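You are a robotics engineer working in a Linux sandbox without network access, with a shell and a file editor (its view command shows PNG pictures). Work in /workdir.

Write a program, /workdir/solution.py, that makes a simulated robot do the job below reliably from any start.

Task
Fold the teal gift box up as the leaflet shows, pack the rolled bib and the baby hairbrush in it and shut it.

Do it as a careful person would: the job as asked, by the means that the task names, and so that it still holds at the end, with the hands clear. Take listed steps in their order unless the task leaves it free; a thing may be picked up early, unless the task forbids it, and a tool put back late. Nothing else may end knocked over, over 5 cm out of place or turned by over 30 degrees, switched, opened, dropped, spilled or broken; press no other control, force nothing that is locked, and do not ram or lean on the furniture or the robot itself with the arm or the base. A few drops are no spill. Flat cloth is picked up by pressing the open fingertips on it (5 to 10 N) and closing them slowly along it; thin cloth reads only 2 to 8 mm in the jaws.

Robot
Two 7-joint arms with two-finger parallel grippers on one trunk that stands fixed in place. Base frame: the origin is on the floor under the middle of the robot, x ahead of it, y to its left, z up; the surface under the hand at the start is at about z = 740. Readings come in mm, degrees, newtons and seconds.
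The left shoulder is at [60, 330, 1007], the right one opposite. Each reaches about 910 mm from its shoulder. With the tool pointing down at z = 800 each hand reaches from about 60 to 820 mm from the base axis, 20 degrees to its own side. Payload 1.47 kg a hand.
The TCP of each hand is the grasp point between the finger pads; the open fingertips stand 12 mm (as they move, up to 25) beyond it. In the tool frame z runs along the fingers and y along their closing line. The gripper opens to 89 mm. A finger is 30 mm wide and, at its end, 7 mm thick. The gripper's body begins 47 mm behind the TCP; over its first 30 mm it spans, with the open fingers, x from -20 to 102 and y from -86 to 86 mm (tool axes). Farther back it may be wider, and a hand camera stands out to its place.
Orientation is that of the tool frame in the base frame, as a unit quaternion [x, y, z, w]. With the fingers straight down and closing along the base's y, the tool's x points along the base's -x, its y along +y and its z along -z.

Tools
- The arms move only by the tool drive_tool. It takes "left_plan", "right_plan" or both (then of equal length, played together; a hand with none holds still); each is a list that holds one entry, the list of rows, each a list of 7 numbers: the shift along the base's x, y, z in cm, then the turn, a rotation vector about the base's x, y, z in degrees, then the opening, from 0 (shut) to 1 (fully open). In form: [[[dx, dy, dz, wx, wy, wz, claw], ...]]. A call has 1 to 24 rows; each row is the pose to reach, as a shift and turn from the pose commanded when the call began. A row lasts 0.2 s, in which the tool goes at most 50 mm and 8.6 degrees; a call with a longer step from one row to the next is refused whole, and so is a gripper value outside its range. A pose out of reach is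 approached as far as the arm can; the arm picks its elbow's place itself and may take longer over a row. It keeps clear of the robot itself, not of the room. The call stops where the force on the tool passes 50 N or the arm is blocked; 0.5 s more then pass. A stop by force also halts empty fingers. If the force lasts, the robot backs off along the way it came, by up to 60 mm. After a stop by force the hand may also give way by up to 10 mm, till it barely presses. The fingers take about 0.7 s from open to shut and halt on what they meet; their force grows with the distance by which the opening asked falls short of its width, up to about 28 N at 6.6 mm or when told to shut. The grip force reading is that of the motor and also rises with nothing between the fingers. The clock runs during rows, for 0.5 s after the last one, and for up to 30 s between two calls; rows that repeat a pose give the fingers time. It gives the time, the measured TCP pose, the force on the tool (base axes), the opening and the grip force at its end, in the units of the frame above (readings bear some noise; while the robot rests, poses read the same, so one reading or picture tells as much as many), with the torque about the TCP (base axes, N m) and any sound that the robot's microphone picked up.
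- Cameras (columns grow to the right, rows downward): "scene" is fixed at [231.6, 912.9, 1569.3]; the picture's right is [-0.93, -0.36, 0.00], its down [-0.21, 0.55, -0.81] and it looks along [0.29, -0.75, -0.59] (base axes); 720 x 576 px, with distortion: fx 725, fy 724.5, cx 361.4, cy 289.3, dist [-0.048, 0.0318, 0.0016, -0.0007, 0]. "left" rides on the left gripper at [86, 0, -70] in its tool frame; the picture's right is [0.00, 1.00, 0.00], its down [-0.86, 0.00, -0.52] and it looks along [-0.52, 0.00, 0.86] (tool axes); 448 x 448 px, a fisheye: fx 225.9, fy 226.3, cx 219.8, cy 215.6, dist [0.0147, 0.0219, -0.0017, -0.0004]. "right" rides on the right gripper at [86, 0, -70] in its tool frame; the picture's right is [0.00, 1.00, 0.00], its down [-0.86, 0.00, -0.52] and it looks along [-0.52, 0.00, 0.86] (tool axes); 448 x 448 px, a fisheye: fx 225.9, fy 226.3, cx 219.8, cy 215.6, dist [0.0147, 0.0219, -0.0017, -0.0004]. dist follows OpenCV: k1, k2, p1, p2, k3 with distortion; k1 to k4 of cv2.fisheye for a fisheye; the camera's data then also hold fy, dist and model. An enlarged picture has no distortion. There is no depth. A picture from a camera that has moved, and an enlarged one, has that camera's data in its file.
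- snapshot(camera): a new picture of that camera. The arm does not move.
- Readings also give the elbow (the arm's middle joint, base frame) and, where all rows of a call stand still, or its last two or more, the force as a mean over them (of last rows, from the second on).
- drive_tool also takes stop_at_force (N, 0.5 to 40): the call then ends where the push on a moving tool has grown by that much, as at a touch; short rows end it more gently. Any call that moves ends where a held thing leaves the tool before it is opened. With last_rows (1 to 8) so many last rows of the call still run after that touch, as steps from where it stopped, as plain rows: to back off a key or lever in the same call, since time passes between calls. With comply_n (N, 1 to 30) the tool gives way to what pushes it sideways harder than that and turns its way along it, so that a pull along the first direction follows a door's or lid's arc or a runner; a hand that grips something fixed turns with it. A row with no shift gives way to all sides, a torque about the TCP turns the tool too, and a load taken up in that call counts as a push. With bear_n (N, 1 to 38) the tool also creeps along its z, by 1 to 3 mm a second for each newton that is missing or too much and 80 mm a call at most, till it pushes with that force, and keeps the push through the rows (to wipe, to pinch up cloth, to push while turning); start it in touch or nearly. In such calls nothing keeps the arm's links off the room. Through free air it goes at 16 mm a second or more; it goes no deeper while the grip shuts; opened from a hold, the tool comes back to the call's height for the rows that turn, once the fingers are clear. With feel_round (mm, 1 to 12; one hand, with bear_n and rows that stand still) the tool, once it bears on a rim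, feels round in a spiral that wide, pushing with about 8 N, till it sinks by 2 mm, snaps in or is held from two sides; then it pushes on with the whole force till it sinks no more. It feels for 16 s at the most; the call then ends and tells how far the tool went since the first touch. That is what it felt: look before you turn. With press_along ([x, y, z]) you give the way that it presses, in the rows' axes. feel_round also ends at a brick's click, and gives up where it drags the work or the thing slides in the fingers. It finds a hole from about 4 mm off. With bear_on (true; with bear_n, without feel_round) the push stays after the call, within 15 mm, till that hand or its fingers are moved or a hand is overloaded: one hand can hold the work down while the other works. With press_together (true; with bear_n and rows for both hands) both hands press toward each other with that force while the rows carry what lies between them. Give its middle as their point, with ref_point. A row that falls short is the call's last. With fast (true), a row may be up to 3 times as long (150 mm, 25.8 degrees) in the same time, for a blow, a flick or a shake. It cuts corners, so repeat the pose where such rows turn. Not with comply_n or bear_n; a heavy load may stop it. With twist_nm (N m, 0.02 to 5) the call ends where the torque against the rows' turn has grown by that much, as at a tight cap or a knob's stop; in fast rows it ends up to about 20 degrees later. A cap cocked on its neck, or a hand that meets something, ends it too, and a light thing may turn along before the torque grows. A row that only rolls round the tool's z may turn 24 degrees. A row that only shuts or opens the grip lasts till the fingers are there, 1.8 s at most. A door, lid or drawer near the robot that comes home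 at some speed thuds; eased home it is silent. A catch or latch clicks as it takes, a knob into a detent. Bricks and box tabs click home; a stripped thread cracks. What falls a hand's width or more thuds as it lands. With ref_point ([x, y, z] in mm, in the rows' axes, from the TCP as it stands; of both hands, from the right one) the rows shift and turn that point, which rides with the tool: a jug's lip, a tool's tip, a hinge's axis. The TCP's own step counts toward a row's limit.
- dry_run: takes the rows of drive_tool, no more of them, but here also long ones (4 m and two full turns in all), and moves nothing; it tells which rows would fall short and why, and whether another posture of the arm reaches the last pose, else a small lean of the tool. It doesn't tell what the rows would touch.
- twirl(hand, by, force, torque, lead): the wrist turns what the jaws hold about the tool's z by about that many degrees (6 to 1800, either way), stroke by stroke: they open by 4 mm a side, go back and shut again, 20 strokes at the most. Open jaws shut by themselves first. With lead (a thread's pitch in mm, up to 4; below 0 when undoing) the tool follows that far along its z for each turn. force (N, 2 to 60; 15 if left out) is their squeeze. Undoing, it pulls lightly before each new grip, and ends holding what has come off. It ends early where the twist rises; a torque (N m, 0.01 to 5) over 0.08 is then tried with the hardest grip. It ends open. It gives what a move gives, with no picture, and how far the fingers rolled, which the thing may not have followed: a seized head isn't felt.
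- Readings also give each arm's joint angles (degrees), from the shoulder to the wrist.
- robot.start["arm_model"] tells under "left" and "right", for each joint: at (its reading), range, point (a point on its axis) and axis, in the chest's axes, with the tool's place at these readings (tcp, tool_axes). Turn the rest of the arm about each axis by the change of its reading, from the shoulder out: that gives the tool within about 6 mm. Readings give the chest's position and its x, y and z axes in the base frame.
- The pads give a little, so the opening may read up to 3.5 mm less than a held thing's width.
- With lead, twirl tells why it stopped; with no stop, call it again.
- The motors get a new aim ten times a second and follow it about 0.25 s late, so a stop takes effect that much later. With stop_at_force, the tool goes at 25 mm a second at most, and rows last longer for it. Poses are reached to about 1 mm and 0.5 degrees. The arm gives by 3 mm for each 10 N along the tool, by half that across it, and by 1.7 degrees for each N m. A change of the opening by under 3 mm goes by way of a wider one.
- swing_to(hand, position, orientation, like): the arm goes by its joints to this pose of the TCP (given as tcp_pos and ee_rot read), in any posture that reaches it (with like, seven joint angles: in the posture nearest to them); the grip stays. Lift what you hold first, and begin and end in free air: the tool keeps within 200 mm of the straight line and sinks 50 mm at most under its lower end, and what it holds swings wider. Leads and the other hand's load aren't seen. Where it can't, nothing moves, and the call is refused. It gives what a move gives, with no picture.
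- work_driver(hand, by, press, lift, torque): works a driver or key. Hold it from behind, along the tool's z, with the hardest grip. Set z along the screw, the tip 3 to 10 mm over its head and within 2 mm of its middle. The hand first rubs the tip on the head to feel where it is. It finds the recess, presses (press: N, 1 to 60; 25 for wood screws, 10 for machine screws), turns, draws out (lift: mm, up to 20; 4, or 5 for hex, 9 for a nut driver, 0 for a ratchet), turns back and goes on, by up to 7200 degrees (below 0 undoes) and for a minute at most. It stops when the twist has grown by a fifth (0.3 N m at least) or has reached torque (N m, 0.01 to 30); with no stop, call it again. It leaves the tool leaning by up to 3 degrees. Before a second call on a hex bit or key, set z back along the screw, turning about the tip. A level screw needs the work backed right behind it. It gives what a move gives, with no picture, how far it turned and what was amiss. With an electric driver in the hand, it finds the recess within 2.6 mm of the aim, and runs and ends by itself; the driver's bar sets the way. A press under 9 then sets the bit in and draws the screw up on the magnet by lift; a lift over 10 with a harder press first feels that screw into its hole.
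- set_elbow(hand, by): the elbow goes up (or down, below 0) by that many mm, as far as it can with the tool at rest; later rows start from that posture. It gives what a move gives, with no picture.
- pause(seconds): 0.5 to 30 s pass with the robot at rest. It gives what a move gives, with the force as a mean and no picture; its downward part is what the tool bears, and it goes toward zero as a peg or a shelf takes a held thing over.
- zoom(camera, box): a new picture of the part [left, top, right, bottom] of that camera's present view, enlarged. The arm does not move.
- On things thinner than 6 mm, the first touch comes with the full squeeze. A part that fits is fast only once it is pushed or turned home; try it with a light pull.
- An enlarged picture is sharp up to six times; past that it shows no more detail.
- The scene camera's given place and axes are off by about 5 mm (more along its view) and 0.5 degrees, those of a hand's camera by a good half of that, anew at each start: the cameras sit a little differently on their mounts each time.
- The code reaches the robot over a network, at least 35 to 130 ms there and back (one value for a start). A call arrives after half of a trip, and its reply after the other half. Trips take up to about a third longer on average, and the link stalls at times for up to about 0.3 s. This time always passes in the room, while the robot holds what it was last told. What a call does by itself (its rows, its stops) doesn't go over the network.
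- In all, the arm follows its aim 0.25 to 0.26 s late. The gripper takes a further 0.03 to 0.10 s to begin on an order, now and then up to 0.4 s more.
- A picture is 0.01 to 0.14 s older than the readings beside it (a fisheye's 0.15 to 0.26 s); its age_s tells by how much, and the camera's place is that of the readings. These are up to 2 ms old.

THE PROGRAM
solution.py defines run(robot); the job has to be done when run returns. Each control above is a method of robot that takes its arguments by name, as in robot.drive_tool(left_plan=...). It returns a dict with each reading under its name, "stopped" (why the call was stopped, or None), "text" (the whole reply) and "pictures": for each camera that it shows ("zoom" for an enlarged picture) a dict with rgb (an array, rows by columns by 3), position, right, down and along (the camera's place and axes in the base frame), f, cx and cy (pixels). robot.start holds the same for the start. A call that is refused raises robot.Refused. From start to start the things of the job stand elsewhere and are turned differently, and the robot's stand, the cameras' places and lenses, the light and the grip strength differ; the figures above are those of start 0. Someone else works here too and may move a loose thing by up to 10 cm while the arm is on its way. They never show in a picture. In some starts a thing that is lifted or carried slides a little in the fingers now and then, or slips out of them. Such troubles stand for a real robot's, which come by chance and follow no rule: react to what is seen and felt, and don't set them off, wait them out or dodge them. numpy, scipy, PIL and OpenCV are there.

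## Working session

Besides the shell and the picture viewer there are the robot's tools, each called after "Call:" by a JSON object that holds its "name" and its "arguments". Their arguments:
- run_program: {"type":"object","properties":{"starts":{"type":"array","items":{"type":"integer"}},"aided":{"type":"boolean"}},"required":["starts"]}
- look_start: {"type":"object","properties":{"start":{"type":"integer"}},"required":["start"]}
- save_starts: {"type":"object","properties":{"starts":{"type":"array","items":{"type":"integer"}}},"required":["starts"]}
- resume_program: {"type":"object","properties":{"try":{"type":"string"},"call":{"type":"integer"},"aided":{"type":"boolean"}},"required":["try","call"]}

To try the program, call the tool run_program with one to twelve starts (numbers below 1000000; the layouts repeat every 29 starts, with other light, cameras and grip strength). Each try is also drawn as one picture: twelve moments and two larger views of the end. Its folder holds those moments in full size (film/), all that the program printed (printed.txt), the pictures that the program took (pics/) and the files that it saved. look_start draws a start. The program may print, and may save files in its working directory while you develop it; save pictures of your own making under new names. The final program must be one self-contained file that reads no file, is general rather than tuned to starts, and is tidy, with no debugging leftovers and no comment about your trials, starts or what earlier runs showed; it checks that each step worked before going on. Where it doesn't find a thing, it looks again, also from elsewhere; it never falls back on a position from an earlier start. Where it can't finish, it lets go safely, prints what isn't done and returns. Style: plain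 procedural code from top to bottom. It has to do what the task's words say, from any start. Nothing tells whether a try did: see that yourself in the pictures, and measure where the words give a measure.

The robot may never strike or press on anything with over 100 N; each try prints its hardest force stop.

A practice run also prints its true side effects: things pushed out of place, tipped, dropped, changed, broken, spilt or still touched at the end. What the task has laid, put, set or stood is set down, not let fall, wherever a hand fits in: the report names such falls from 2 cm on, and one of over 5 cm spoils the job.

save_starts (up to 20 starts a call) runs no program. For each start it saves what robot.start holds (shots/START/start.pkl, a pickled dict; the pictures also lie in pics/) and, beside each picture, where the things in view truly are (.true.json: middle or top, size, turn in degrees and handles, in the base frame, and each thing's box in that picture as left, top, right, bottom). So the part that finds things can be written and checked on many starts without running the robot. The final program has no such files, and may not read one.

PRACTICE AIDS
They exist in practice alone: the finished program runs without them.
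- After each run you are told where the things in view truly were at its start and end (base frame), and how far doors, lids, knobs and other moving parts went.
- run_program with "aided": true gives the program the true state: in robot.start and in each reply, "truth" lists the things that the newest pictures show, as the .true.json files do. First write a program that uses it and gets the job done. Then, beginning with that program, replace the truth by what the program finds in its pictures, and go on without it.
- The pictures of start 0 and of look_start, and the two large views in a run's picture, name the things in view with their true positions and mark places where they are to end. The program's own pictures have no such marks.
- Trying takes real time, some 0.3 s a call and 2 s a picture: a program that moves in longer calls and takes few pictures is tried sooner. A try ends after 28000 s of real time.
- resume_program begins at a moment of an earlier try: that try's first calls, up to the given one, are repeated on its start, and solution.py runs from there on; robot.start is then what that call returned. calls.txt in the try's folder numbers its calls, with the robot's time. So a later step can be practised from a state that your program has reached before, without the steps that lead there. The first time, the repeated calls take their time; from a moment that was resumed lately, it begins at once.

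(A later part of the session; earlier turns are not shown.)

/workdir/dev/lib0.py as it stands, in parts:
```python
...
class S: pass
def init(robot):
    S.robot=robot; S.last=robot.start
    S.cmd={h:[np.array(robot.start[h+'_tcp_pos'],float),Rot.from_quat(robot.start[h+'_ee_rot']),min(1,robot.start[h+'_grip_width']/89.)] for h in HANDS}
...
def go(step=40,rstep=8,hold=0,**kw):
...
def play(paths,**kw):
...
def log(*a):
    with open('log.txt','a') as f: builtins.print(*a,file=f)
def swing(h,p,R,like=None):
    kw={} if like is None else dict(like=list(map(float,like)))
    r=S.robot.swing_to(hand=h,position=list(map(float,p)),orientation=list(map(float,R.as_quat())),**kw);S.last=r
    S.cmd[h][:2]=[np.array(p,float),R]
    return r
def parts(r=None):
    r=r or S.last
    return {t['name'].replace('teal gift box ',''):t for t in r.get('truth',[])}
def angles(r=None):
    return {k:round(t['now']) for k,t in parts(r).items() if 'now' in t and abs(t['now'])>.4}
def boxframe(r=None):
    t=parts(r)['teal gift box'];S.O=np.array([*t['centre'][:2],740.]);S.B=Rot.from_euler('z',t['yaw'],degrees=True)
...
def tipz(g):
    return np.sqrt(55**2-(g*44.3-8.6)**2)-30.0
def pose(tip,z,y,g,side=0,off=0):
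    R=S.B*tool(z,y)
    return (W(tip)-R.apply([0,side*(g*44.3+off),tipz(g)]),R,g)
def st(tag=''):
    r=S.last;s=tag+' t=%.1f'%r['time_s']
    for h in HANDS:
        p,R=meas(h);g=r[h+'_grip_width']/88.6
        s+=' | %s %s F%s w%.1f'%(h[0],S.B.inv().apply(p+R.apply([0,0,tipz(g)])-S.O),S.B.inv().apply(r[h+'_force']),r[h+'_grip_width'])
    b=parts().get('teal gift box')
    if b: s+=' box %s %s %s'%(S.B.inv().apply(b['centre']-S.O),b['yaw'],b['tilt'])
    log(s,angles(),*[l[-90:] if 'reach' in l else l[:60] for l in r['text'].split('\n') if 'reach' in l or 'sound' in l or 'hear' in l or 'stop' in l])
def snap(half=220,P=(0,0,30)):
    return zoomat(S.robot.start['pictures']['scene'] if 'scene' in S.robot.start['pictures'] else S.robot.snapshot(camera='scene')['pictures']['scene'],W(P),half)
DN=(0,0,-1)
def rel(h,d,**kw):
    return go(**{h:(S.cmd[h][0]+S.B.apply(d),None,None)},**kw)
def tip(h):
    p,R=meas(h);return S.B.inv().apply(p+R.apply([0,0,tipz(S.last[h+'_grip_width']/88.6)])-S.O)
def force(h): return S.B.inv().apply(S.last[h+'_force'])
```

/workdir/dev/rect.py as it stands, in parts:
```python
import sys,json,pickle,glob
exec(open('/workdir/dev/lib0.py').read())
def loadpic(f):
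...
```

Call:
{"name": "resume_program", "arguments": {"try": "007_start0", "call": 5, "aided": true}}

```text
start 0: the program ran to its end; ended at 56 s after 34 calls; force stops 0; side effects: gift box front is still touched; picture: runs/009_start0/film.png
truly, at the start (base frame, mm): teal gift box middle [609.0, -131.0, 741.0], turned -7.0 degrees; rolled bib middle [717.0, 280.0, 753.0], turned 29.0 degrees; teal gift box inside top [609.0, -130.0, 743.0], turned -7.0 degrees; baby hairbrush middle [629.0, -412.0, 752.0], turned 24.0 degrees; teal gift box left front ear middle [475.0, -218.0, 741.0], turned to -0.0 degrees (shut 90.0, open 0.0); teal gift box inner wall middle [590.0, -293.0, 741.0], turned to -0.0 degrees (shut 90.0, open 0.0); teal gift box wall top middle [593.0, -264.0, 741.0], turned to -0.0 degrees (shut 90.0, open 0.0); teal gift box front wall middle [597.0, -234.0, 741.0], turned to -0.0 degrees (shut 90.0, open 0.0); teal gift box left lid wing middle [522.0, 85.0, 741.0], turned to 0.0 degrees (shut 90.0, open 0.0); teal gift box left back ear middle [499.0, -15.0, 741.0], turned to 0.0 degrees (shut 90.0, open 0.0); teal gift box left side middle [487.0, -117.0, 741.0], turned to 0.0 degrees (shut 90.0, open 0.0); teal gift box lid middle [633.0, 68.0, 741.0], turned to 0.0 degrees (shut 90.0, open 0.0); thumb nut middle [525.0, -560.0, 748.0], turned 90.0 degrees; teal gift box back wall middle [622.0, -29.0, 741.0], turned to -0.0 degrees (shut 90.0, open 0.0); teal gift box right front ear middle [719.0, -248.0, 741.0], turned to -0.0 degrees (shut 90.0, open 0.0); teal gift box lid flap middle [644.0, 161.0, 741.0], turned to 0.0 degrees (shut 90.0, open 0.0)
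truly, at the end (base frame, mm): teal gift box middle [623.0, -133.0, 742.0], turned -7.0 degrees; rolled bib middle [717.0, 280.0, 753.0], turned 29.0 degrees; teal gift box inside top [624.0, -131.0, 743.0], turned -7.0 degrees; baby hairbrush middle [629.0, -412.0, 752.0], turned 24.0 degrees; teal gift box front wall middle [610.0, -235.0, 741.0], turned to -0.0 degrees (shut 90.0, open 0.0); teal gift box wall top middle [607.0, -265.0, 742.0], turned to 0.2 degrees (shut 90.0, open 0.0); teal gift box inner wall middle [603.0, -294.0, 742.0], turned to -0.0 degrees (shut 90.0, open 0.0); teal gift box left side middle [501.0, -117.0, 742.0], turned to 0.0 degrees (shut 90.0, open 0.0); teal gift box left back ear middle [514.0, -16.0, 742.0], turned to 0.0 degrees (shut 90.0, open 0.0); teal gift box right front ear middle [733.0, -250.0, 742.0], turned to 0.0 degrees (shut 90.0, open 0.0); teal gift box left front ear middle [488.0, -219.0, 742.0], turned to 0.0 degrees (shut 90.0, open 0.0); teal gift box right side middle [746.0, -149.0, 742.0], turned to 0.0 degrees (shut 90.0, open 0.0); teal gift box back wall middle [637.0, -31.0, 741.0], turned to 0.0 degrees (shut 90.0, open 0.0); teal gift box left lid wing middle [538.0, 84.0, 742.0], turned to 0.0 degrees (shut 90.0, open 0.0); teal gift box lid middle [649.0, 67.0, 741.0], turned to 0.0 degrees (shut 90.0, open 0.0); teal gift box right back ear middle [759.0, -47.0, 742.0], turned to 0.0 degrees (shut 90.0, open 0.0)
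truly, parts that move: teal gift box left front ear turns from 90 (shut) to 0 (open) degrees: -0 at the start, -0 to -0 on the way, 0 at the end; teal gift box inner wall turns from 90 (shut) to 0 (open) degrees: -0 at the start, -0 to -0 on the way, -0 at the end; teal gift box wall top turns from 90 (shut) to 0 (open) degrees: -0 at the start, -0 to 0.2 on the way, 0.2 at the end; teal gift box front wall turns from 90 (shut) to 0 (open) degrees: -0 at the start, -0 to -0 on the way, -0 at the end; teal gift box left lid wing turns from 90 (shut) to 0 (open) degrees: 0 at the start, 0 to 0 on the way, 0 at the end; teal gift box left back ear turns from 90 (shut) to 0 (open) degrees: 0 at the start, 0 to 0 on the way, 0 at the end; teal gift box left side turns from 90 (shut) to 0 (open) degrees: 0 at the start, 0 to 0 on the way, 0 at the end; teal gift box lid turns from 90 (shut) to 0 (open) degrees: 0 at the start, 0 to 0 on the way, 0 at the end
```

```bash
cd /workdir; cat $(ls -d runs/*|tail -1)/log.txt
```

```text
outer
table t=19.0 | l [-161.5   39.8   -0. ] F[ 0.1  0.6 -0.1] w0.0 | r [  18.5 -105.2    9.6] F[ 0.  -0.3  1.8] w0.1 box [0. 0. 2.] -7.0 0 {} stopped in row 1 (left hand): the force on the tool changed 
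press t=20.1 | l [-161.4   39.8   -0. ] F[-1.2 -0.   2.4] w0.0 | r [  18.5 -105.2    9.6] F[-0.4  0.7 -0.5] w0.1 box [0. 0. 2.] -7.0 0 {}
in t=21.3 | l [-160.5   39.7   -0.1] F[-1.2  0.6  2.7] w0.0 | r [  18.6 -105.2    9.6] F[0.1 0.5 0.3] w0.1 box [0. 0. 1.] -7.0 0 {}
in t=22.4 | l [-158.6   39.2   -0. ] F[-1.3  0.5  3.5] w0.0 | r [  18.6 -105.2    9.6] F[-0.5  0.3  1.3] w0.1 box [0. 0. 1.] -7.0 0 {}
in t=23.6 | l [-157.4   39.3   -0. ] F[-1.8 -0.2  3.4] w0.0 | r [  18.6 -105.2    9.6] F[-0.2 -0.1  0.5] w0.1 box [0. 0. 1.] -7.0 0 {}
in t=24.7 | l [-156.    39.6    0.1] F[-3.1  0.   2.5] w0.0 | r [  18.6 -105.3    9.6] F[-0.5 -0.2  1.1] w0.1 box [0. 0. 1.] -7.0 0 {}
in t=25.9 | l [-154.6   39.6   -0.3] F[-2.9  0.8  4.1] w0.0 | r [  18.6 -105.4    9.6] F[-0.  -0.5  0.4] w0.1 box [ 1.1 -0.9  2. ] -7.0 0 {}
in t=27.0 | l [-152.    39.7   -0. ] F[-3.1  1.   3.9] w0.0 | r [  18.6 -105.2    9.6] F[0.4 0.5 1.1] w0.1 box [ 3.1 -0.6  2. ] -7.0 0 {}
in t=28.2 | l [-151.   40.   -0.] F[-2.1  0.8  3.6] w0.0 | r [  18.6 -105.3    9.6] F[ 0.7 -0.3  0.1] w0.1 box [ 4.1 -0.5  1. ] -7.0 0 {}
in t=29.3 | l [-149.3   39.7    0.2] F[-2.5  0.4  3. ] w0.0 | r [  18.6 -105.2    9.6] F[ 0.6 -0.1  0.2] w0.1 box [ 6.1 -0.3  1. ] -7.0 0 {}
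a4 t=30.7 | l [-148.8   40.2    3.1] F[ 0.3 -0.6  0.2] w0.0 | r [  18.7 -105.2    9.6] F[ 0.1 -0.3  0.7] w0.1 box [ 7.1 -0.1  2. ] -8.0 0 {}
a8 t=32.0 | l [-148.3   39.4    6.8] F[ 0.4  0.2 -0.2] w0.0 | r [  18.7 -105.2    9.6] F[-1.   0.5  1.1] w0.1 box [ 7.1 -0.1  2. ] -8.0 0 {}
a14 t=33.6 | l [-147.1   40.3   11.8] F[-0.2  0.3 -0.4] w0.0 | r [  18.7 -105.2    9.6] F[ 0.3 -0.2  0.9] w0.1 box [ 7.1 -0.1  2. ] -8.0 0 {}
a22 t=35.4 | l [-144.8   39.4   18.6] F[-0.   0.3  0.1] w0.0 | r [  18.7 -105.2    9.6] F[ 0.8 -0.2  1. ] w0.1 box [ 7.1 -0.1  2. ] -8.0 0 {}
off t=36.3 | l [-165.3   40.2   28.3] F[-0.6  0.   0.7] w0.0 | r [  18.6 -105.2    9.6] F[-1.6  0.   1.2] w0.1 box [ 7.1 -0.1  1. ] -7.0 0 {}
pad
table t=39.2 | l [-132.3   40.2    6.7] F[-0.7  0.2  2.3] w44.8 | r [  18.5 -105.4    9.7] F[-0.6 -0.1  0.7] w0.1 box [ 8.1 -0.   1. ] -7.0 0 {} stopped in row 1 (left hand): the force on the tool changed 
press t=40.4 | l [-132.2   40.1    6.6] F[-0.5  1.1  1.7] w44.8 | r [  18.7 -105.3    9.7] F[-0.2  0.7 -0.4] w0.1 box [ 8.1 -0.   1. ] -7.0 0 {}
in t=41.5 | l [-130.6   39.8    6.1] F[-0.9  1.1  2.7] w44.8 | r [  18.7 -105.3    9.7] F[-0.2  0.1  0.3] w0.1 box [ 8.2 -1.   1. ] -7.0 0 {}
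in t=42.7 | l [-129.6   39.9    6. ] F[-0.6 -1.4  1.9] w44.8 | r [  18.7 -105.3    9.7] F[-0.4 -0.3 -0.7] w0.1 box [ 8.2 -1.   1. ] -7.0 0 {}
in t=43.8 | l [-127.5   40.7    6.2] F[-1.2  0.7  1.6] w44.8 | r [  18.7 -105.3    9.7] F[0.3 0.5 0.8] w0.1 box [ 9.2 -0.9  1. ] -7.0 0 {}
in t=45.0 | l [-126.3   39.6    6.6] F[-1.2  0.6  1.7] w44.8 | r [  18.7 -105.3    9.7] F[-0.8  0.4  0.3] w0.1 box [10.2 -0.8  1. ] -7.0 0 {}
in t=46.1 | l [-125.    39.9    6.3] F[-0.5 -0.5  2.5] w44.8 | r [  18.7 -105.3    9.7] F[0.  0.5 0.4] w0.1 box [11.2 -0.6  1. ] -7.0 0 {}
in t=47.3 | l [-123.1   40.1    6.1] F[-1.3  0.9  1.6] w44.8 | r [  18.7 -105.2    9.7] F[ 0.2 -0.3  1.1] w0.1 box [11.2 -0.6  1. ] -7.0 0 {}
in t=48.4 | l [-122.1   39.8    6.1] F[-0.1  0.3  2.4] w44.8 | r [  18.7 -105.2    9.7] F[0.5 0.5 0.5] w0.1 box [12.2 -0.5  1. ] -7.0 0 {}
in t=49.6 | l [-120.6   40.2    6.5] F[-1.3  0.   2.2] w44.8 | r [  18.7 -105.2    9.7] F[ 0.6 -0.1 -0.7] w0.1 box [12.2 -0.5  1. ] -7.0 0 {}
a4 t=50.9 | l [-120.3   39.8    9.5] F[ 0.7 -0.  -0.3] w44.8 | r [  18.7 -105.3    9.7] F[0.6 0.6 0.5] w0.1 box [12.2 -0.5  1. ] -7.0 0 {}
a8 t=52.3 | l [-119.6   40.    12.8] F[-0.6 -0.4  0.8] w44.8 | r [  18.7 -105.3    9.7] F[0.1 0.1 0.3] w0.1 box [12.2 -0.5  1. ] -7.0 0 {}
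a14 t=53.9 | l [-118.4   40.3   18.2] F[-0.8 -0.1  1. ] w44.8 | r [  18.7 -105.2    9.7] F[-0.2 -0.8  0.1] w0.1 box [12.2 -0.5  1. ] -7.0 0 {}
a22 t=55.6 | l [-116.    40.2   25.6] F[-0.1  0.7  0.3] w44.8 | r [  18.7 -105.3    9.7] F[0.1 0.  0.4] w0.1 box [12.2 -0.5  1. ] -7.0 0 {}
off t=56.4 | l [-136.8   40.6   35.3] F[-0.1  0.9  0.6] w44.8 | r [  18.8 -105.3    9.7] F[-0.3 -0.3 -0.3] w0.1 box [12.2 -0.5  2. ] -7.0 0 {}
```

```bash
cd /workdir; python3 - <<'E'
s=open('/workdir/dev/lib0.py').read()
s=s.replace("""s+=' | %s %s F%s w%.1f'%(h[0],S.B.inv().apply(p+R.apply([0,0,tipz(g)])-S.O),S.B.inv().apply(r[h+'_force']),r[h+'_grip_width'])""",
"""s+='|%s %.1f %.1f %.1f F %.0f %.0f %.0f'%(h[0],*tip(h),*force(h))+(' w%.0f'%r[h+'_grip_width'] if g>.01 else '')""")
s=s.replace("""s+=' box %s %s %s'%(S.B.inv().apply(b['centre']-S.O),b['yaw'],b['tilt'])""","""s+='|box %.0f %.0f %.0f %.0f %.0f'%(*S.B.inv().apply(b['centre']-S.O),b['yaw'],b['tilt'])""")
s=s.replace("else l[:60]","else l[:14] if 'stop' in l else l[:70]").replace("' t=%.1f'","' t=%.0f'")
open('/workdir/dev/lib0.py','w').write(s)
E
cat > dev/e.py <<'E'
def trial(name,z,y,g,side,x0):
    log(name)
    go(left=pose((x0,40,15),z,y,g,side),hold=3)
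    rel('left',(0,0,-25),stop_at_force=2)
    rel('left',(0,0,-.3),hold=2);st('press')
    for i in range(6):
        rel('left',(2,0,0),hold=2);st('in')
        if force('left')[0]<-6 : break
    H=53;pa=0
    for a in (4,10,22):
        rel('left',(H*(np.cos(np.radians(pa))-np.cos(np.radians(a))),0,H*(np.sin(np.radians(a))-np.sin(np.radians(pa)))),hold=2,step=2);pa=a;st('a%d'%a)
    rel('left',(-20,0,10));st('off')
def run(robot):
    init(robot);boxframe()
    yl=(1,0,0)
    go(right=(None,None,0),hold=3,bear_n=20,bear_on=True);st('bear');log(S.last['text'][-600:])
    trial('outer',DN,yl,0,0,-159)
    trial('pad',(.12,0,-1),yl,.5,-1,-153)
    snap()
E
cat dev/lib0.py dev/e.py > solution.py
```

```text
(no output)
```

Call:
{"name": "resume_program", "arguments": {"try": "007_start0", "call": 5, "aided": true}}

```text
start 0: the program ran to its end; ended at 50 s after 28 calls; force stops 0; side effects: gift box front is still touched; picture: runs/010_start0/film.png
truly, at the start (base frame, mm): teal gift box middle [609.0, -131.0, 741.0], turned -7.0 degrees; rolled bib middle [717.0, 280.0, 753.0], turned 29.0 degrees; teal gift box inside top [609.0, -130.0, 743.0], turned -7.0 degrees; baby hairbrush middle [629.0, -412.0, 752.0], turned 24.0 degrees; teal gift box left front ear middle [475.0, -218.0, 741.0], turned to -0.0 degrees (shut 90.0, open 0.0); teal gift box inner wall middle [590.0, -293.0, 741.0], turned to -0.0 degrees (shut 90.0, open 0.0); teal gift box wall top middle [593.0, -264.0, 741.0], turned to -0.0 degrees (shut 90.0, open 0.0); teal gift box front wall middle [597.0, -234.0, 741.0], turned to -0.0 degrees (shut 90.0, open 0.0); teal gift box left lid wing middle [522.0, 85.0, 741.0], turned to 0.0 degrees (shut 90.0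, open 0.0); teal gift box left back ear middle [499.0, -15.0, 741.0], turned to 0.0 degrees (shut 90.0, open 0.0); teal gift box left side middle [487.0, -117.0, 741.0], turned to 0.0 degrees (shut 90.0, open 0.0); teal gift box lid middle [633.0, 68.0, 741.0], turned to 0.0 degrees (shut 90.0, open 0.0); thumb nut middle [525.0, -560.0, 748.0], turned 90.0 degrees; teal gift box back wall middle [622.0, -29.0, 741.0], turned to -0.0 degrees (shut 90.0, open 0.0); teal gift box right front ear middle [719.0, -248.0, 741.0], turned to -0.0 degrees (shut 90.0, open 0.0); teal gift box lid flap middle [644.0, 161.0, 741.0], turned to 0.0 degrees (shut 90.0, open 0.0)
truly, at the end (base frame, mm): teal gift box middle [618.0, -129.0, 742.0], turned -8.0 degrees; rolled bib middle [717.0, 280.0, 753.0], turned 29.0 degrees; teal gift box inside top [619.0, -128.0, 743.0], turned -8.0 degrees; baby hairbrush middle [629.0, -412.0, 752.0], turned 24.0 degrees; teal gift box front wall middle [604.0, -232.0, 741.0], turned to -0.0 degrees (shut 90.0, open 0.0); teal gift box wall top middle [600.0, -261.0, 741.0], turned to 0.7 degrees (shut 90.0, open 0.0); teal gift box inner wall middle [596.0, -291.0, 742.0], turned to -0.0 degrees (shut 90.0, open 0.0); teal gift box left side middle [496.0, -113.0, 742.0], turned to 0.3 degrees (shut 90.0, open 0.0); teal gift box left back ear middle [510.0, -11.0, 742.0], turned to -0.0 degrees (shut 90.0, open 0.0); teal gift box right front ear middle [726.0, -248.0, 742.0], turned to 1.1 degrees (shut 90.0, open 0.0); teal gift box left front ear middle [483.0, -214.0, 742.0], turned to 1.1 degrees (shut 90.0, open 0.0); teal gift box right side middle [740.0, -146.0, 742.0], turned to 0.0 degrees (shut 90.0, open 0.0); teal gift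 box back wall middle [632.0, -27.0, 742.0], turned to -0.2 degrees (shut 90.0, open 0.0); teal gift box left lid wing middle [535.0, 88.0, 742.0], turned to -0.0 degrees (shut 90.0, open 0.0); teal gift box lid middle [646.0, 70.0, 742.0], turned to 0.2 degrees (shut 90.0, open 0.0); teal gift box right back ear middle [754.0, -45.0, 742.0], turned to -0.0 degrees (shut 90.0, open 0.0)
truly, parts that move: teal gift box left front ear turns from 90 (shut) to 0 (open) degrees: -0 at the start, -0 to 1.1 on the way, 1.1 at the end; teal gift box inner wall turns from 90 (shut) to 0 (open) degrees: -0 at the start, -0 to -0 on the way, -0 at the end; teal gift box wall top turns from 90 (shut) to 0 (open) degrees: -0 at the start, -0 to 0.7 on the way, 0.7 at the end; teal gift box front wall turns from 90 (shut) to 0 (open) degrees: -0 at the start, -0.1 to 1 on the way, -0 at the end; teal gift box left lid wing turns from 90 (shut) to 0 (open) degrees: 0 at the start, 0 to 0 on the way, -0 at the end; teal gift box left back ear turns from 90 (shut) to 0 (open) degrees: 0 at the start, 0 to 0 on the way, -0 at the end; teal gift box left side turns from 90 (shut) to 0 (open) degrees: 0 at the start, 0 to 5.1 on the way, 0.3 at the end; teal gift box lid turns from 90 (shut) to 0 (open) degrees: 0 at the start, -0.2 to 0.2 on the way, 0.2 at the end
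```

```bash
cd /workdir; cat $(ls -d runs/*|tail -1)/log.txt
```

```text
bear t=17|l -162.9 39.5 9.4 F -0 0 0|r 20.7 -104.2 8.9 F -6 -5 20|box 2 0 2 -7 0 {'wall top': 1}
 36.0, 48.3, 105.6]
left_elbow: [123.5, 114.3, 1202.6]
right_tcp_pos: [617.3, -247.7, 770.7]
right_ee_rot: [-0.645, 0.729, 0.149, 0.174]
right_force: [-6.8, -3.9, 20.0]
right_mean force: [-6.53, -2.61, 17.94]
right_still pressing with: 20
right_ft_torque: [-0.17, 0.18, -0.01]
right_grip_width: 0.1
right_grip_force: 21.8
right_joint angles: [8.7, 33.4, -8.6, 108.0, 46.7, 44.8, 63.0]
right_elbow: [261.4, -307.1, 1221.2]
right joints allow a turn about the tool's z of: [120.0, -300.0]
chest position: [-0.6, 0.1, 1007.0]
chest axes: [[1.0, 0.0, 0.0006], [0.0, 1.0, -0.0001], [-0.0006, 0.0001, 1.0]]
outer
press t=21|l -159.1 39.4 0.2 F -1 1 1|r 20.8 -104.1 8.9 F -6 -4 20|box 2 0 2 -7 0 {'wall top': 1}
in t=22|l -157.8 39.5 -0.2 F -2 1 3|r 20.8 -104.1 8.9 F -7 -4 20|box 2 0 2 -7 0 {'wall top': 1}
in t=23|l -155.6 39.6 0.1 F -2 -0 2|r 20.9 -104.1 8.9 F -7 -4 21|box 2 0 2 -7 0 {'wall top': 1}
in t=24|l -154.0 40.1 -0.0 F -2 1 2|r 20.9 -104.1 8.9 F -6 -4 21|box 2 0 2 -7 0 {'wall top': 1}
in t=26|l -153.3 40.3 -0.0 F -5 1 4|r 21.3 -103.8 9.0 F -5 -5 19|box 3 0 1 -7 0 {'wall top': 1}
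in t=27|l -151.5 40.4 0.1 F -6 2 5|r 22.0 -103.8 9.0 F -4 -4 20|box 4 0 1 -7 0 {'wall top': 1}
a4 t=28|l -151.2 40.9 1.2 F -3 2 -0|r 22.4 -103.5 9.0 F -4 -4 21|box 5 2 2 -7 0 {'wall top': 1, 'left side': 1}
a10 t=30|l -147.9 40.4 8.1 F -1 -0 0|r 22.8 -103.4 9.1 F -4 -3 20|box 5 2 2 -7 0 {'wall top': 1, 'left side': 1, 'right front ear': 1, 'left front ear': 0}
a22 t=32|l -145.2 40.6 19.3 F 0 -0 1|r 22.8 -103.4 9.0 F -3 -3 21|box 5 2 2 -7 0 {'wall top': 1, 'left side': 1, 'right front ear': 1, 'left front ear': 0}
off t=33|l -164.7 40.2 29.1 F 0 -0 1|r 22.8 -103.4 9.0 F -3 -3 20|box 5 2 2 -7 0 {'wall top': 1, 'left side': 1, 'right front ear': 1, 'left front ear': 0}
pad
press t=37|l -130.8 39.3 3.8 F 1 0 -1 w45|r 22.8 -103.4 9.0 F -4 -3 20|box 5 2 2 -7 0 {'wall top': 1, 'left side': 1, 'right front ear': 1, 'left front ear': 0}
in t=38|l -128.7 40.3 3.5 F -0 0 2 w45|r 22.9 -103.4 9.0 F -2 -4 20|box 5 2 2 -7 0 {'wall top': 1, 'left side': 1, 'right front ear': 1, 'left front ear': 0}
in t=40|l -127.3 39.8 3.6 F -2 -1 3 w45|r 22.9 -103.4 9.0 F -3 -3 21|box 5 2 2 -7 0 {'wall top': 1, 'left side': 1, 'right front ear': 1, 'left front ear': 0}
in t=41|l -125.4 40.0 3.6 F -1 1 2 w45|r 22.8 -103.3 9.0 F -3 -3 20|box 5 2 2 -7 0 {'wall top': 1, 'left side': 1, 'right front ear': 1, 'left front ear': 0}
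in t=42|l -123.1 39.8 3.4 F -2 1 3 w45|r 22.8 -103.3 9.0 F -4 -2 21|box 5 2 2 -7 0 {'wall top': 1, 'left side': 1, 'right front ear': 1, 'left front ear': 0}
in t=43|l -121.3 39.7 3.4 F -3 0 3 w46|r 22.8 -103.3 9.0 F -3 -3 20|box 5 2 2 -7 0 {'wall top': 1, 'left side': 1, 'right front ear': 1, 'left front ear': 0}
in t=44|l -121.1 39.7 3.4 F -4 1 4 w46|r 22.9 -103.3 9.0 F -3 -3 19|box 5 2 2 -7 0 {'wall top': 1, 'left side': 1, 'right front ear': 1, 'left front ear': 0}
a4 t=46|l -120.8 40.5 3.5 F -2 0 -1 w46|r 23.1 -103.1 9.0 F -2 -3 20|box 6 2 2 -7 0 {'wall top': 1, 'left side': 1, 'right front ear': 1, 'left front ear': 0}
a10 t=47|l -119.9 40.9 9.4 F -4 1 -0 w46|r 23.3 -103.0 8.9 F -2 -3 21|box 6 2 3 -7 1 {'front wall': 1, 'wall top': 1, 'left side': 5, 'right front ear': 1, 'left front ear': 1, 'back wall': -1}
a22 t=49|l -114.7 40.3 22.4 F -0 -0 1 w45|r 23.7 -102.6 9.0 F -1 -2 20|box 7 3 2 -8 0 {'wall top': 1, 'right front ear': 1, 'left front ear': 1}
off t=50|l -134.8 40.6 32.3 F -1 -0 0 w45|r 23.7 -102.6 9.0 F -2 -2 21|box 7 3 2 -8 0 {'wall top': 1, 'right front ear': 1, 'left front ear': 1}
```

```bash
cd /workdir; python3 - <<'E'
s=open('/workdir/dev/lib0.py').read()
s=s.replace("""return {k:round(t['now']) for k,t in parts(r).items() if 'now' in t and abs(t['now'])>.4}""",
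"""return ' '.join('%s=%.0f'%(''.join(w[0] for w in k.split()) if k!='lid' else 'lid',t['now']) for k,t in sorted(parts(r).items()) if 'now' in t and abs(t['now'])>1.5)""")
open('/workdir/dev/lib0.py','w').write(s)
E
cat > dev/e.py <<'E'
def run(robot):
    init(robot);boxframe()
    yl=(1,0,0);zl=(0,-.3,-1);yr=(-1,0,0);zr=(.12,0,-1)
    p,R,g=pose((60,60,150),zl,yl,0);swing('left',p,R)
    p,R,g=pose((-160,-60,150),zr,yr,0);swing('right',p,R)
    go(left=pose((60,10,15),zl,yl,0),right=pose((-153,0,10),zr,yr,.5,1),hold=3);st('above')
    rel('right',(0,0,-20),stop_at_force=2)
    rel('left',(0,0,-20),stop_at_force=2)
    rel('left',(0,0,-7),hold=2);st('held')
    for i in range(8):
        rel('right',(1.5,0,0),hold=2);st('in')
        if force('right')[0]<-9 : break
    H=53;pa=0
    for a in (3,6,10,15,22,30,45,60):
        rel('right',(H*(np.cos(np.radians(pa))-np.cos(np.radians(a))),0,H*(np.sin(np.radians(a))-np.sin(np.radians(pa)))),hold=2,step=3);pa=a;st('a%d'%a)
    snap()
    rel('right',(-30,0,0));st('off')
    S.last=robot.pause(seconds=5);st('5s')
E
cat dev/lib0.py dev/e.py > solution.py
```

```text
(no output)
```

Call:
{"name": "run_program", "arguments": {"starts": [0], "aided": true}}

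```text
start 0: the program ran to its end; ended at 45 s after 25 calls; force stops 1, the hardest at 50 N; side effects: gift box is still touched; picture: runs/011_start0/film.png
truly, at the start (base frame, mm): teal gift box middle [609.0, -131.0, 741.0], turned -7.0 degrees; rolled bib middle [717.0, 280.0, 753.0], turned 29.0 degrees; teal gift box inside top [609.0, -130.0, 743.0], turned -7.0 degrees; baby hairbrush middle [629.0, -412.0, 752.0], turned 24.0 degrees; teal gift box left front ear middle [475.0, -218.0, 741.0], turned to -0.0 degrees (shut 90.0, open 0.0); teal gift box inner wall middle [590.0, -293.0, 741.0], turned to -0.0 degrees (shut 90.0, open 0.0); teal gift box wall top middle [593.0, -264.0, 741.0], turned to -0.0 degrees (shut 90.0, open 0.0); teal gift box front wall middle [597.0, -234.0, 741.0], turned to -0.0 degrees (shut 90.0, open 0.0); teal gift box left lid wing middle [522.0, 85.0, 741.0], turned to 0.0 degrees (shut 90.0, open 0.0); teal gift box left back ear middle [499.0, -15.0, 741.0], turned to 0.0 degrees (shut 90.0, open 0.0); teal gift box left side middle [487.0, -117.0, 741.0], turned to 0.0 degrees (shut 90.0, open 0.0); teal gift box lid middle [633.0, 68.0, 741.0], turned to 0.0 degrees (shut 90.0, open 0.0); thumb nut middle [525.0, -560.0, 748.0], turned 90.0 degrees; teal gift box back wall middle [622.0, -29.0, 741.0], turned to -0.0 degrees (shut 90.0, open 0.0); teal gift box right front ear middle [719.0, -248.0, 741.0], turned to -0.0 degrees (shut 90.0, open 0.0); teal gift box lid flap middle [644.0, 161.0, 741.0], turned to 0.0 degrees (shut 90.0, open 0.0)
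truly, at the end (base frame, mm): teal gift box middle [618.0, -132.0, 741.0], turned -6.0 degrees; rolled bib middle [717.0, 280.0, 753.0], turned 29.0 degrees; teal gift box inside top [618.0, -131.0, 743.0], turned -6.0 degrees; baby hairbrush middle [629.0, -412.0, 752.0], turned 24.0 degrees; teal gift box left side middle [496.0, -118.0, 744.0], turned to 6.1 degrees (shut 90.0, open 0.0); teal gift box right side middle [741.0, -146.0, 742.0], turned to 1.1 degrees (shut 90.0, open 0.0); teal gift box back wall middle [630.0, -30.0, 741.0], turned to 0.0 degrees (shut 90.0, open 0.0); teal gift box right back ear middle [752.0, -44.0, 742.0], turned to 0.1 degrees (shut 90.0, open 0.0); teal gift box left back ear middle [508.0, -17.0, 744.0], turned to 0.1 degrees (shut 90.0, open 0.0); teal gift box left front ear middle [485.0, -220.0, 744.0], turned to -0.0 degrees (shut 90.0, open 0.0); teal gift box front wall middle [607.0, -235.0, 742.0], turned to 0.0 degrees (shut 90.0, open 0.0); teal gift box right front ear middle [729.0, -248.0, 742.0], turned to 0.0 degrees (shut 90.0, open 0.0); teal gift box wall top middle [603.0, -265.0, 742.0], turned to -0.0 degrees (shut 90.0, open 0.0); teal gift box inner wall middle [600.0, -294.0, 742.0], turned to -0.0 degrees (shut 90.0, open 0.0); teal gift box lid middle [641.0, 68.0, 741.0], turned to -0.0 degrees (shut 90.0, open 0.0); teal gift box right lid wing middle [753.0, 58.0, 742.0], turned to 0.7 degrees (shut 90.0, open 0.0)
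truly, parts that move: teal gift box left front ear turns from 90 (shut) to 0 (open) degrees: -0 at the start, -0 to -0 on the way, -0 at the end; teal gift box inner wall turns from 90 (shut) to 0 (open) degrees: -0 at the start, -0 to -0 on the way, -0 at the end; teal gift box wall top turns from 90 (shut) to 0 (open) degrees: -0 at the start, -0 to -0 on the way, -0 at the end; teal gift box front wall turns from 90 (shut) to 0 (open) degrees: -0 at the start, -0 to -0 on the way, 0 at the end; teal gift box left lid wing turns from 90 (shut) to 0 (open) degrees: 0 at the start, 0 to 0 on the way, 0 at the end; teal gift box left back ear turns from 90 (shut) to 0 (open) degrees: 0 at the start, 0 to 0.1 on the way, 0.1 at the end; teal gift box left side turns from 90 (shut) to 0 (open) degrees: 0 at the start, 0 to 11.8 on the way, 6.1 at the end; teal gift box lid turns from 90 (shut) to 0 (open) degrees: 0 at the start, 0 to 0 on the way, -0 at the end
```

```bash
cd /workdir; cat $(ls -d runs/*|tail -1)/log.txt
```

```text
above t=14|l 57.1 10.7 14.3 F -1 -0 -0|r -131.5 -0.4 12.3 F -1 -1 -0 w45|box 0 0 1 -7 0 
held t=17|l 58.2 10.5 7.0 F -1 0 8|r -130.9 0.1 3.8 F 0 0 -0 w45|box 1 -1 1 -7 0 
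in t=19|l 58.2 10.5 7.0 F -1 1 7|r -129.7 -0.3 3.8 F -0 -1 -0 w45|box 1 -1 1 -7 0 
in t=20|l 58.2 10.5 7.0 F -1 1 7|r -127.5 -0.3 4.0 F 0 0 0 w45|box 1 -1 1 -7 0 
in t=21|l 58.2 10.5 7.0 F -1 2 8|r -126.9 0.1 3.9 F 0 0 -1 w45|box 1 -1 1 -7 0 
in t=22|l 58.2 10.5 7.0 F -1 1 8|r -125.4 -0.1 4.1 F -0 0 1 w45|box 1 -1 1 -7 0 
in t=23|l 58.2 10.5 7.0 F -1 1 7|r -125.1 -0.1 3.6 F -3 -0 2 w45|box 1 -1 1 -7 0 
in t=24|l 58.6 10.5 7.0 F -0 -1 7|r -124.4 0.1 3.6 F -4 -1 2 w45|box 2 -1 1 -7 0 
in t=26|l 59.0 10.7 6.9 F 1 0 7|r -124.0 0.0 3.5 F -5 -1 3 w46|box 2 -1 1 -7 0 
in t=27|l 59.5 10.8 7.0 F 3 0 6|r -123.2 0.1 3.2 F -6 -2 5 w46|box 3 -1 1 -7 0 
a3 t=28|l 59.7 11.0 7.2 F 3 0 6|r -122.9 0.2 4.3 F -5 -1 -0 w46|box 3 -1 1 -7 0 
a6 t=29|l 59.9 11.1 7.2 F 4 -0 6|r -122.7 0.2 6.9 F -6 -0 -1 w46|box 3 -1 1 -7 0 ls=4
a10 t=30|l 59.9 11.2 7.3 F 3 1 6|r -122.1 0.1 10.8 F -4 0 -1 w46|box 4 -1 2 -7 0 ls=7
a15 t=32|l 60.3 11.1 7.8 F 3 1 7|r -121.5 -0.2 14.8 F -4 -1 -1 w46|box 4 -1 3 -7 1 ls=8
a22 t=33|l 60.8 11.2 8.5 F 5 -0 8|r -120.1 -0.3 21.0 F -6 -1 -2 w46|box 5 -0 5 -7 2 ls=9 rs=2
a30 t=35|l 61.3 11.4 9.3 F 4 -0 7|r -118.0 -0.1 27.1 F -7 -1 -1 w46|box 6 -0 7 -7 3 ls=12 rs=3
a45 t=37|l 59.5 11.6 7.1 F 0 0 1|r -106.5 0.1 39.1 F -0 0 1 w45|box 9 0 1 -6 0 ls=6 stops so far:  stopped in row
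a60 t=39|l 59.6 11.6 7.2 F -1 0 1|r -95.1 -0.0 47.2 F 0 0 0 w45|box 9 0 1 -6 0 ls=6 stops so far: 
off t=40|l 59.7 11.9 7.2 F 0 0 1|r -125.0 -1.0 47.3 F 0 0 1 w45|box 9 0 1 -6 0 ls=6 stops so far: 
5s t=45|l 59.7 11.8 7.2 F -0 1 0|r -124.7 -0.5 47.3 F -0 -0 1 w45|box 9 0 1 -6 0 ls=6 stops so far: 
```

View /workdir/runs/011_start0/film.png

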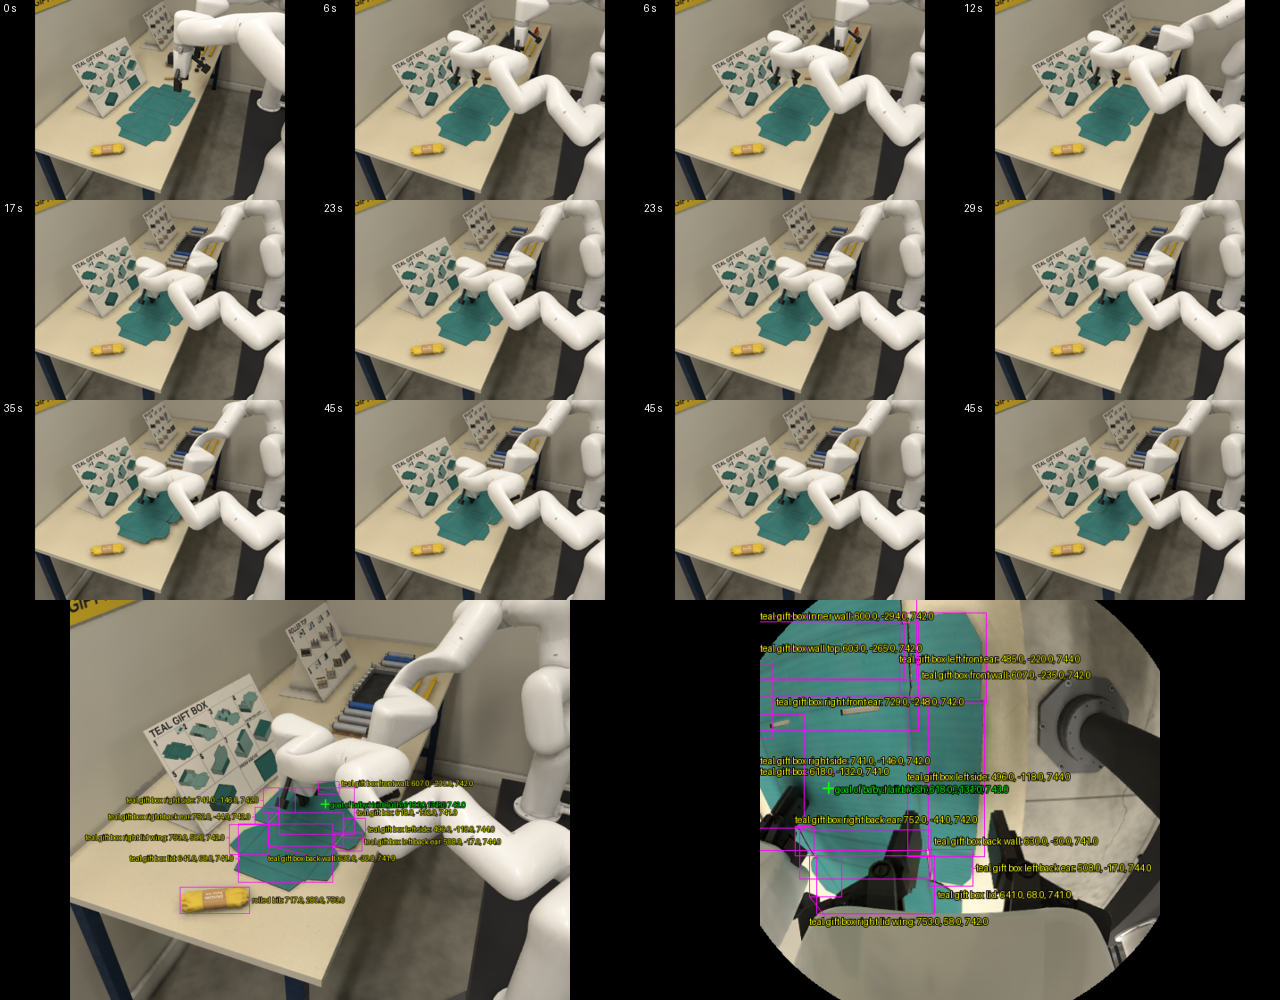

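```bash
cd /workdir; cat >> dev/lib0.py <<'E'
K=np.array([0,0,1.])
def sn(a): return np.sin(np.radians(a))
def cs(a): return np.cos(np.radians(a))
def pinchpose(Hp,n,d,th,w,sgn,press=0):
    n=np.array(n,float);u=n*cs(th)+K*sn(th);z=n*sn(th)-K*cs(th)
    Q=np.array(Hp,float)-n*d+K*(3-press)
    if th>0: Q=Q+K*6.5*sn(th)
    return pose(Q+u*w/2,z,u*sgn,w/88.6)
def grippose(Hp,n,a,r,w,sgn,press=0):
    n=np.array(n,float);e=n*cs(a)+K*sn(a);u=n*sn(a)-K*cs(a)
    return pose(np.array(Hp,float)+K*(1.5-press)+e*r,-e,u*sgn,w/88.6)
def path(h,P,hold=0,**kw): return play({h:list(P)+[P[-1]]*hold},**kw)
def ang(n): return parts()[n]['now']
E
cat > dev/e.py <<'E'
def run(robot):
    init(robot);boxframe()
    Hp=(-96.5,0,0);n=(-1,0,0);h='right';H=53
    go(left=((450,350,1050),None,1))
    p,R,g=pinchpose(Hp,n,25,-2.3,85,1,-120);swing(h,p,R,like=[30,10,-25,100,5,65,100])
    go(right=pinchpose(Hp,n,25,-2.3,85,1,-8),hold=2)
    go(right=pinchpose(Hp,n,25,-2.3,85,1,2.5),hold=2,step=4);st('down')
    go(right=pinchpose(Hp,n,22,-2.3,72,1,2.5),hold=2,step=1.5);st('squeeze');log(S.last['right_grip_force'],S.last['right_grip_width'])
    def pp(a):
        d=22-a*.33;E=np.array([H*cs(a)+d,H*sn(a)-3+1.5*cs(a)-1.5]);th=np.degrees(np.arctan2(E[1],E[0]))
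        return pinchpose(Hp,n,d,th,np.hypot(*E)-3,1,2.5)
    for a0 in (0,12,24,36):
        path(h,[pp(a) for a in np.arange(a0+2,a0+13,2)],hold=2);st('a%d'%(a0+12));log(S.last['right_grip_force'],S.last['right_grip_width'])
    snap(160,(-96,0,40))
    p,R,g=S.cmd[h];go(right=(p+R.apply([0,4,-6]),R,1),hold=3);st('open')
    rel(h,(0,0,50));st('up')
    for A in (70,90,105,120,135):
        a=ang('left side')
        go(right=grippose(Hp,n,a,65,30,1));go(right=grippose(Hp,n,a,25,30,1));go(right=grippose(Hp,n,a,25,0,1),hold=3);st('gripped')
        path(h,[grippose(Hp,n,b,25,0,1,.5) for b in np.linspace(a,A,int((A-a)/5)+2)],hold=2);st('at %d'%A)
        go(right=grippose(Hp,n,A-5,25,45,1),hold=2)
        go(right=grippose(Hp,n,A-5,65,45,1));st('free')
    S.last=robot.pause(seconds=10);st('10s')
    S.last=robot.pause(seconds=20);st('30s')
E
cat dev/lib0.py dev/e.py > solution.py
```

```text
(no output)
```

Call:
{"name": "run_program", "arguments": {"starts": [0], "aided": true}}

```text
start 0: the program ran to its end; ended at 120 s after 47 calls; force stops 6, the hardest at 61 N; side effects: none; picture: runs/012_start0/film.png
truly, at the start (base frame, mm): teal gift box middle [609.0, -131.0, 741.0], turned -7.0 degrees; rolled bib middle [717.0, 280.0, 753.0], turned 29.0 degrees; teal gift box inside top [609.0, -130.0, 743.0], turned -7.0 degrees; baby hairbrush middle [629.0, -412.0, 752.0], turned 24.0 degrees; teal gift box left front ear middle [475.0, -218.0, 741.0], turned to -0.0 degrees (shut 90.0, open 0.0); teal gift box inner wall middle [590.0, -293.0, 741.0], turned to -0.0 degrees (shut 90.0, open 0.0); teal gift box wall top middle [593.0, -264.0, 741.0], turned to -0.0 degrees (shut 90.0, open 0.0); teal gift box front wall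 middle [597.0, -234.0, 741.0], turned to -0.0 degrees (shut 90.0, open 0.0); teal gift box left lid wing middle [522.0, 85.0, 741.0], turned to 0.0 degrees (shut 90.0, open 0.0); teal gift box left back ear middle [499.0, -15.0, 741.0], turned to 0.0 degrees (shut 90.0, open 0.0); teal gift box left side middle [487.0, -117.0, 741.0], turned to 0.0 degrees (shut 90.0, open 0.0); teal gift box lid middle [633.0, 68.0, 741.0], turned to 0.0 degrees (shut 90.0, open 0.0); thumb nut middle [525.0, -560.0, 748.0], turned 90.0 degrees; teal gift box back wall middle [622.0, -29.0, 741.0], turned to -0.0 degrees (shut 90.0, open 0.0); teal gift box right front ear middle [719.0, -248.0, 741.0], turned to -0.0 degrees (shut 90.0, open 0.0); teal gift box lid flap middle [644.0, 161.0, 741.0], turned to 0.0 degrees (shut 90.0, open 0.0)
truly, at the end (base frame, mm): teal gift box middle [621.0, -133.0, 742.0], turned -6.0 degrees; rolled bib middle [717.0, 280.0, 753.0], turned 29.0 degrees; teal gift box inside top [622.0, -131.0, 743.0], turned -6.0 degrees; baby hairbrush middle [629.0, -412.0, 752.0], turned 24.0 degrees; teal gift box left side middle [499.0, -120.0, 742.0], turned to -0.0 degrees (shut 90.0, open 0.0); teal gift box left back ear middle [509.0, -18.0, 742.0], turned to 0.1 degrees (shut 90.0, open 0.0); teal gift box left front ear middle [489.0, -222.0, 742.0], turned to 0.1 degrees (shut 90.0, open 0.0); teal gift box back wall middle [632.0, -30.0, 742.0], turned to -0.0 degrees (shut 90.0, open 0.0); teal gift box front wall middle [611.0, -235.0, 742.0], turned to -0.0 degrees (shut 90.0, open 0.0); teal gift box wall top middle [608.0, -265.0, 742.0], turned to 0.0 degrees (shut 90.0, open 0.0); teal gift box inner wall middle [605.0, -294.0, 742.0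], turned to 0.0 degrees (shut 90.0, open 0.0); teal gift box left lid wing middle [530.0, 82.0, 742.0], turned to 0.1 degrees (shut 90.0, open 0.0); teal gift box right side middle [744.0, -145.0, 742.0], turned to 0.0 degrees (shut 90.0, open 0.0); teal gift box lid middle [642.0, 68.0, 742.0], turned to 0.0 degrees (shut 90.0, open 0.0); teal gift box right back ear middle [754.0, -43.0, 742.0], turned to 0.0 degrees (shut 90.0, open 0.0); teal gift box right front ear middle [733.0, -247.0, 742.0], turned to 0.0 degrees (shut 90.0, open 0.0)
truly, parts that move: teal gift box left front ear turns from 90 (shut) to 0 (open) degrees: -0 at the start, -0 to 0.1 on the way, 0.1 at the end; teal gift box inner wall turns from 90 (shut) to 0 (open) degrees: -0 at the start, -0 to -0 on the way, 0 at the end; teal gift box wall top turns from 90 (shut) to 0 (open) degrees: -0 at the start, -0 to -0 on the way, 0 at the end; teal gift box front wall turns from 90 (shut) to 0 (open) degrees: -0 at the start, -0 to -0 on the way, -0 at the end; teal gift box left lid wing turns from 90 (shut) to 0 (open) degrees: 0 at the start, 0 to 0.1 on the way, 0.1 at the end; teal gift box left back ear turns from 90 (shut) to 0 (open) degrees: 0 at the start, 0 to 0.1 on the way, 0.1 at the end; teal gift box left side turns from 90 (shut) to 0 (open) degrees: 0 at the start, -0.1 to 0.6 on the way, -0 at the end; teal gift box lid turns from 90 (shut) to 0 (open) degrees: 0 at the start, 0 to 0 on the way, 0 at the end
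```

```bash
cd /workdir; cat $(ls -d runs/*|tail -1)/log.txt | sed 's/|l [^|]*//'
```

```text
down t=11|r -113.8 -0.3 1.8 F -2 -2 7 w86|box 0 0 1 -7 0 
squeeze t=13|r -111.1 1.2 1.9 F -3 -0 5 w73|box 2 0 1 -7 0 
4.1 73.2
a12 t=15|r -110.5 0.5 6.1 F 0 -0 -0 w67|box 3 0 1 -7 0  stopped in row
0.1 67.0
a24 t=17|r -110.6 0.3 12.9 F 1 -1 4 w62|box 1 0 1 -7 0 
0.3 62.4
a36 t=20|r -109.7 0.0 17.5 F 2 0 3 w57|box -2 -0 1 -7 0 
0.2 57.1
a48 t=22|r -109.3 -0.1 22.0 F 0 0 4 w52|box -4 -0 1 -8 0 
0.1 51.9
open t=23|r -102.1 0.1 36.3 F 1 -1 -0 w89|box 5 1 1 -7 0 
up t=24|r -101.8 -0.1 86.4 F -0 1 -1 w89|box 5 1 1 -7 0 
gripped t=30|r -128.5 2.4 13.5 F -1 1 10|box 9 1 1 -6 0  m can: row 2 (row 2: the arm would meet the robot's body; short by 7.0 mm and 6.0 degrees) stops so far: 
at 70 t=34|r -116.9 1.4 34.6 F -0 0 -0|box 7 1 2 -6 0  stops so far: 
free t=36|r -136.0 0.9 70.6 F -1 -0 0 w45|box 7 1 2 -6 0  stops so far: 
gripped t=42|r -126.4 0.6 21.3 F -5 -0 3|box 15 2 2 -6 0  stops so far:  stopped in row
at 90 t=43|r -127.7 0.8 23.6 F -3 -1 4|box 15 2 2 -6 0  stops so far:  stopped in row
free t=46|r -100.8 -0.2 64.6 F -0 -1 0 w45|box 12 -1 2 -6 0  stops so far: 
gripped t=50|r -130.0 1.4 12.7 F 0 0 0|box 12 -1 2 -6 0  m can: row 1 (row 1: the arm would meet the robot's body; short by 4.0 mm and 3.0 degrees) stops so far: 
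at 105 t=57|r -103.9 1.0 45.7 F -0 0 0|box 12 -1 2 -6 0  stops so far: 
free t=58|r -99.0 0.3 86.5 F -1 0 1 w45|box 12 -1 2 -6 0  stops so far: 
gripped t=64|r -125.1 0.8 14.4 F 1 -0 -0|box 12 -1 2 -6 0  stops so far: 
at 120 t=71|r -93.1 1.6 52.0 F 1 0 -0|box 12 -1 2 -6 0  stops so far: 
free t=73|r -76.9 1.7 89.2 F 0 0 -0 w45|box 12 -1 2 -6 0  stops so far: 
gripped t=79|r -169.4 1.9 5.5 F -23 -4 7|box 12 -1 2 -6 0  m can: row 1 (row 1: the arm would meet the robot's body; short by 8.0 mm and 5.0 degrees) stops so far: 
at 135 t=86|r -123.3 2.1 41.5 F -0 1 1|box 12 -1 2 -6 0  s far as the arm can: row 5 (row 5: the arm is stretched; short by 6.0 mm and 7.0 degrees) stops so far: 
free t=89|r -101.1 1.1 73.6 F 0 0 -0 w45|box 12 -1 2 -6 0  stops so far: 
10s t=100|r -101.6 1.1 73.4 F 1 0 -0 w45|box 12 -1 2 -6 0  stops so far: 
30s t=120|r -101.6 1.1 73.4 F 1 -0 -0 w45|box 12 -1 2 -6 0  stops so far: 
```

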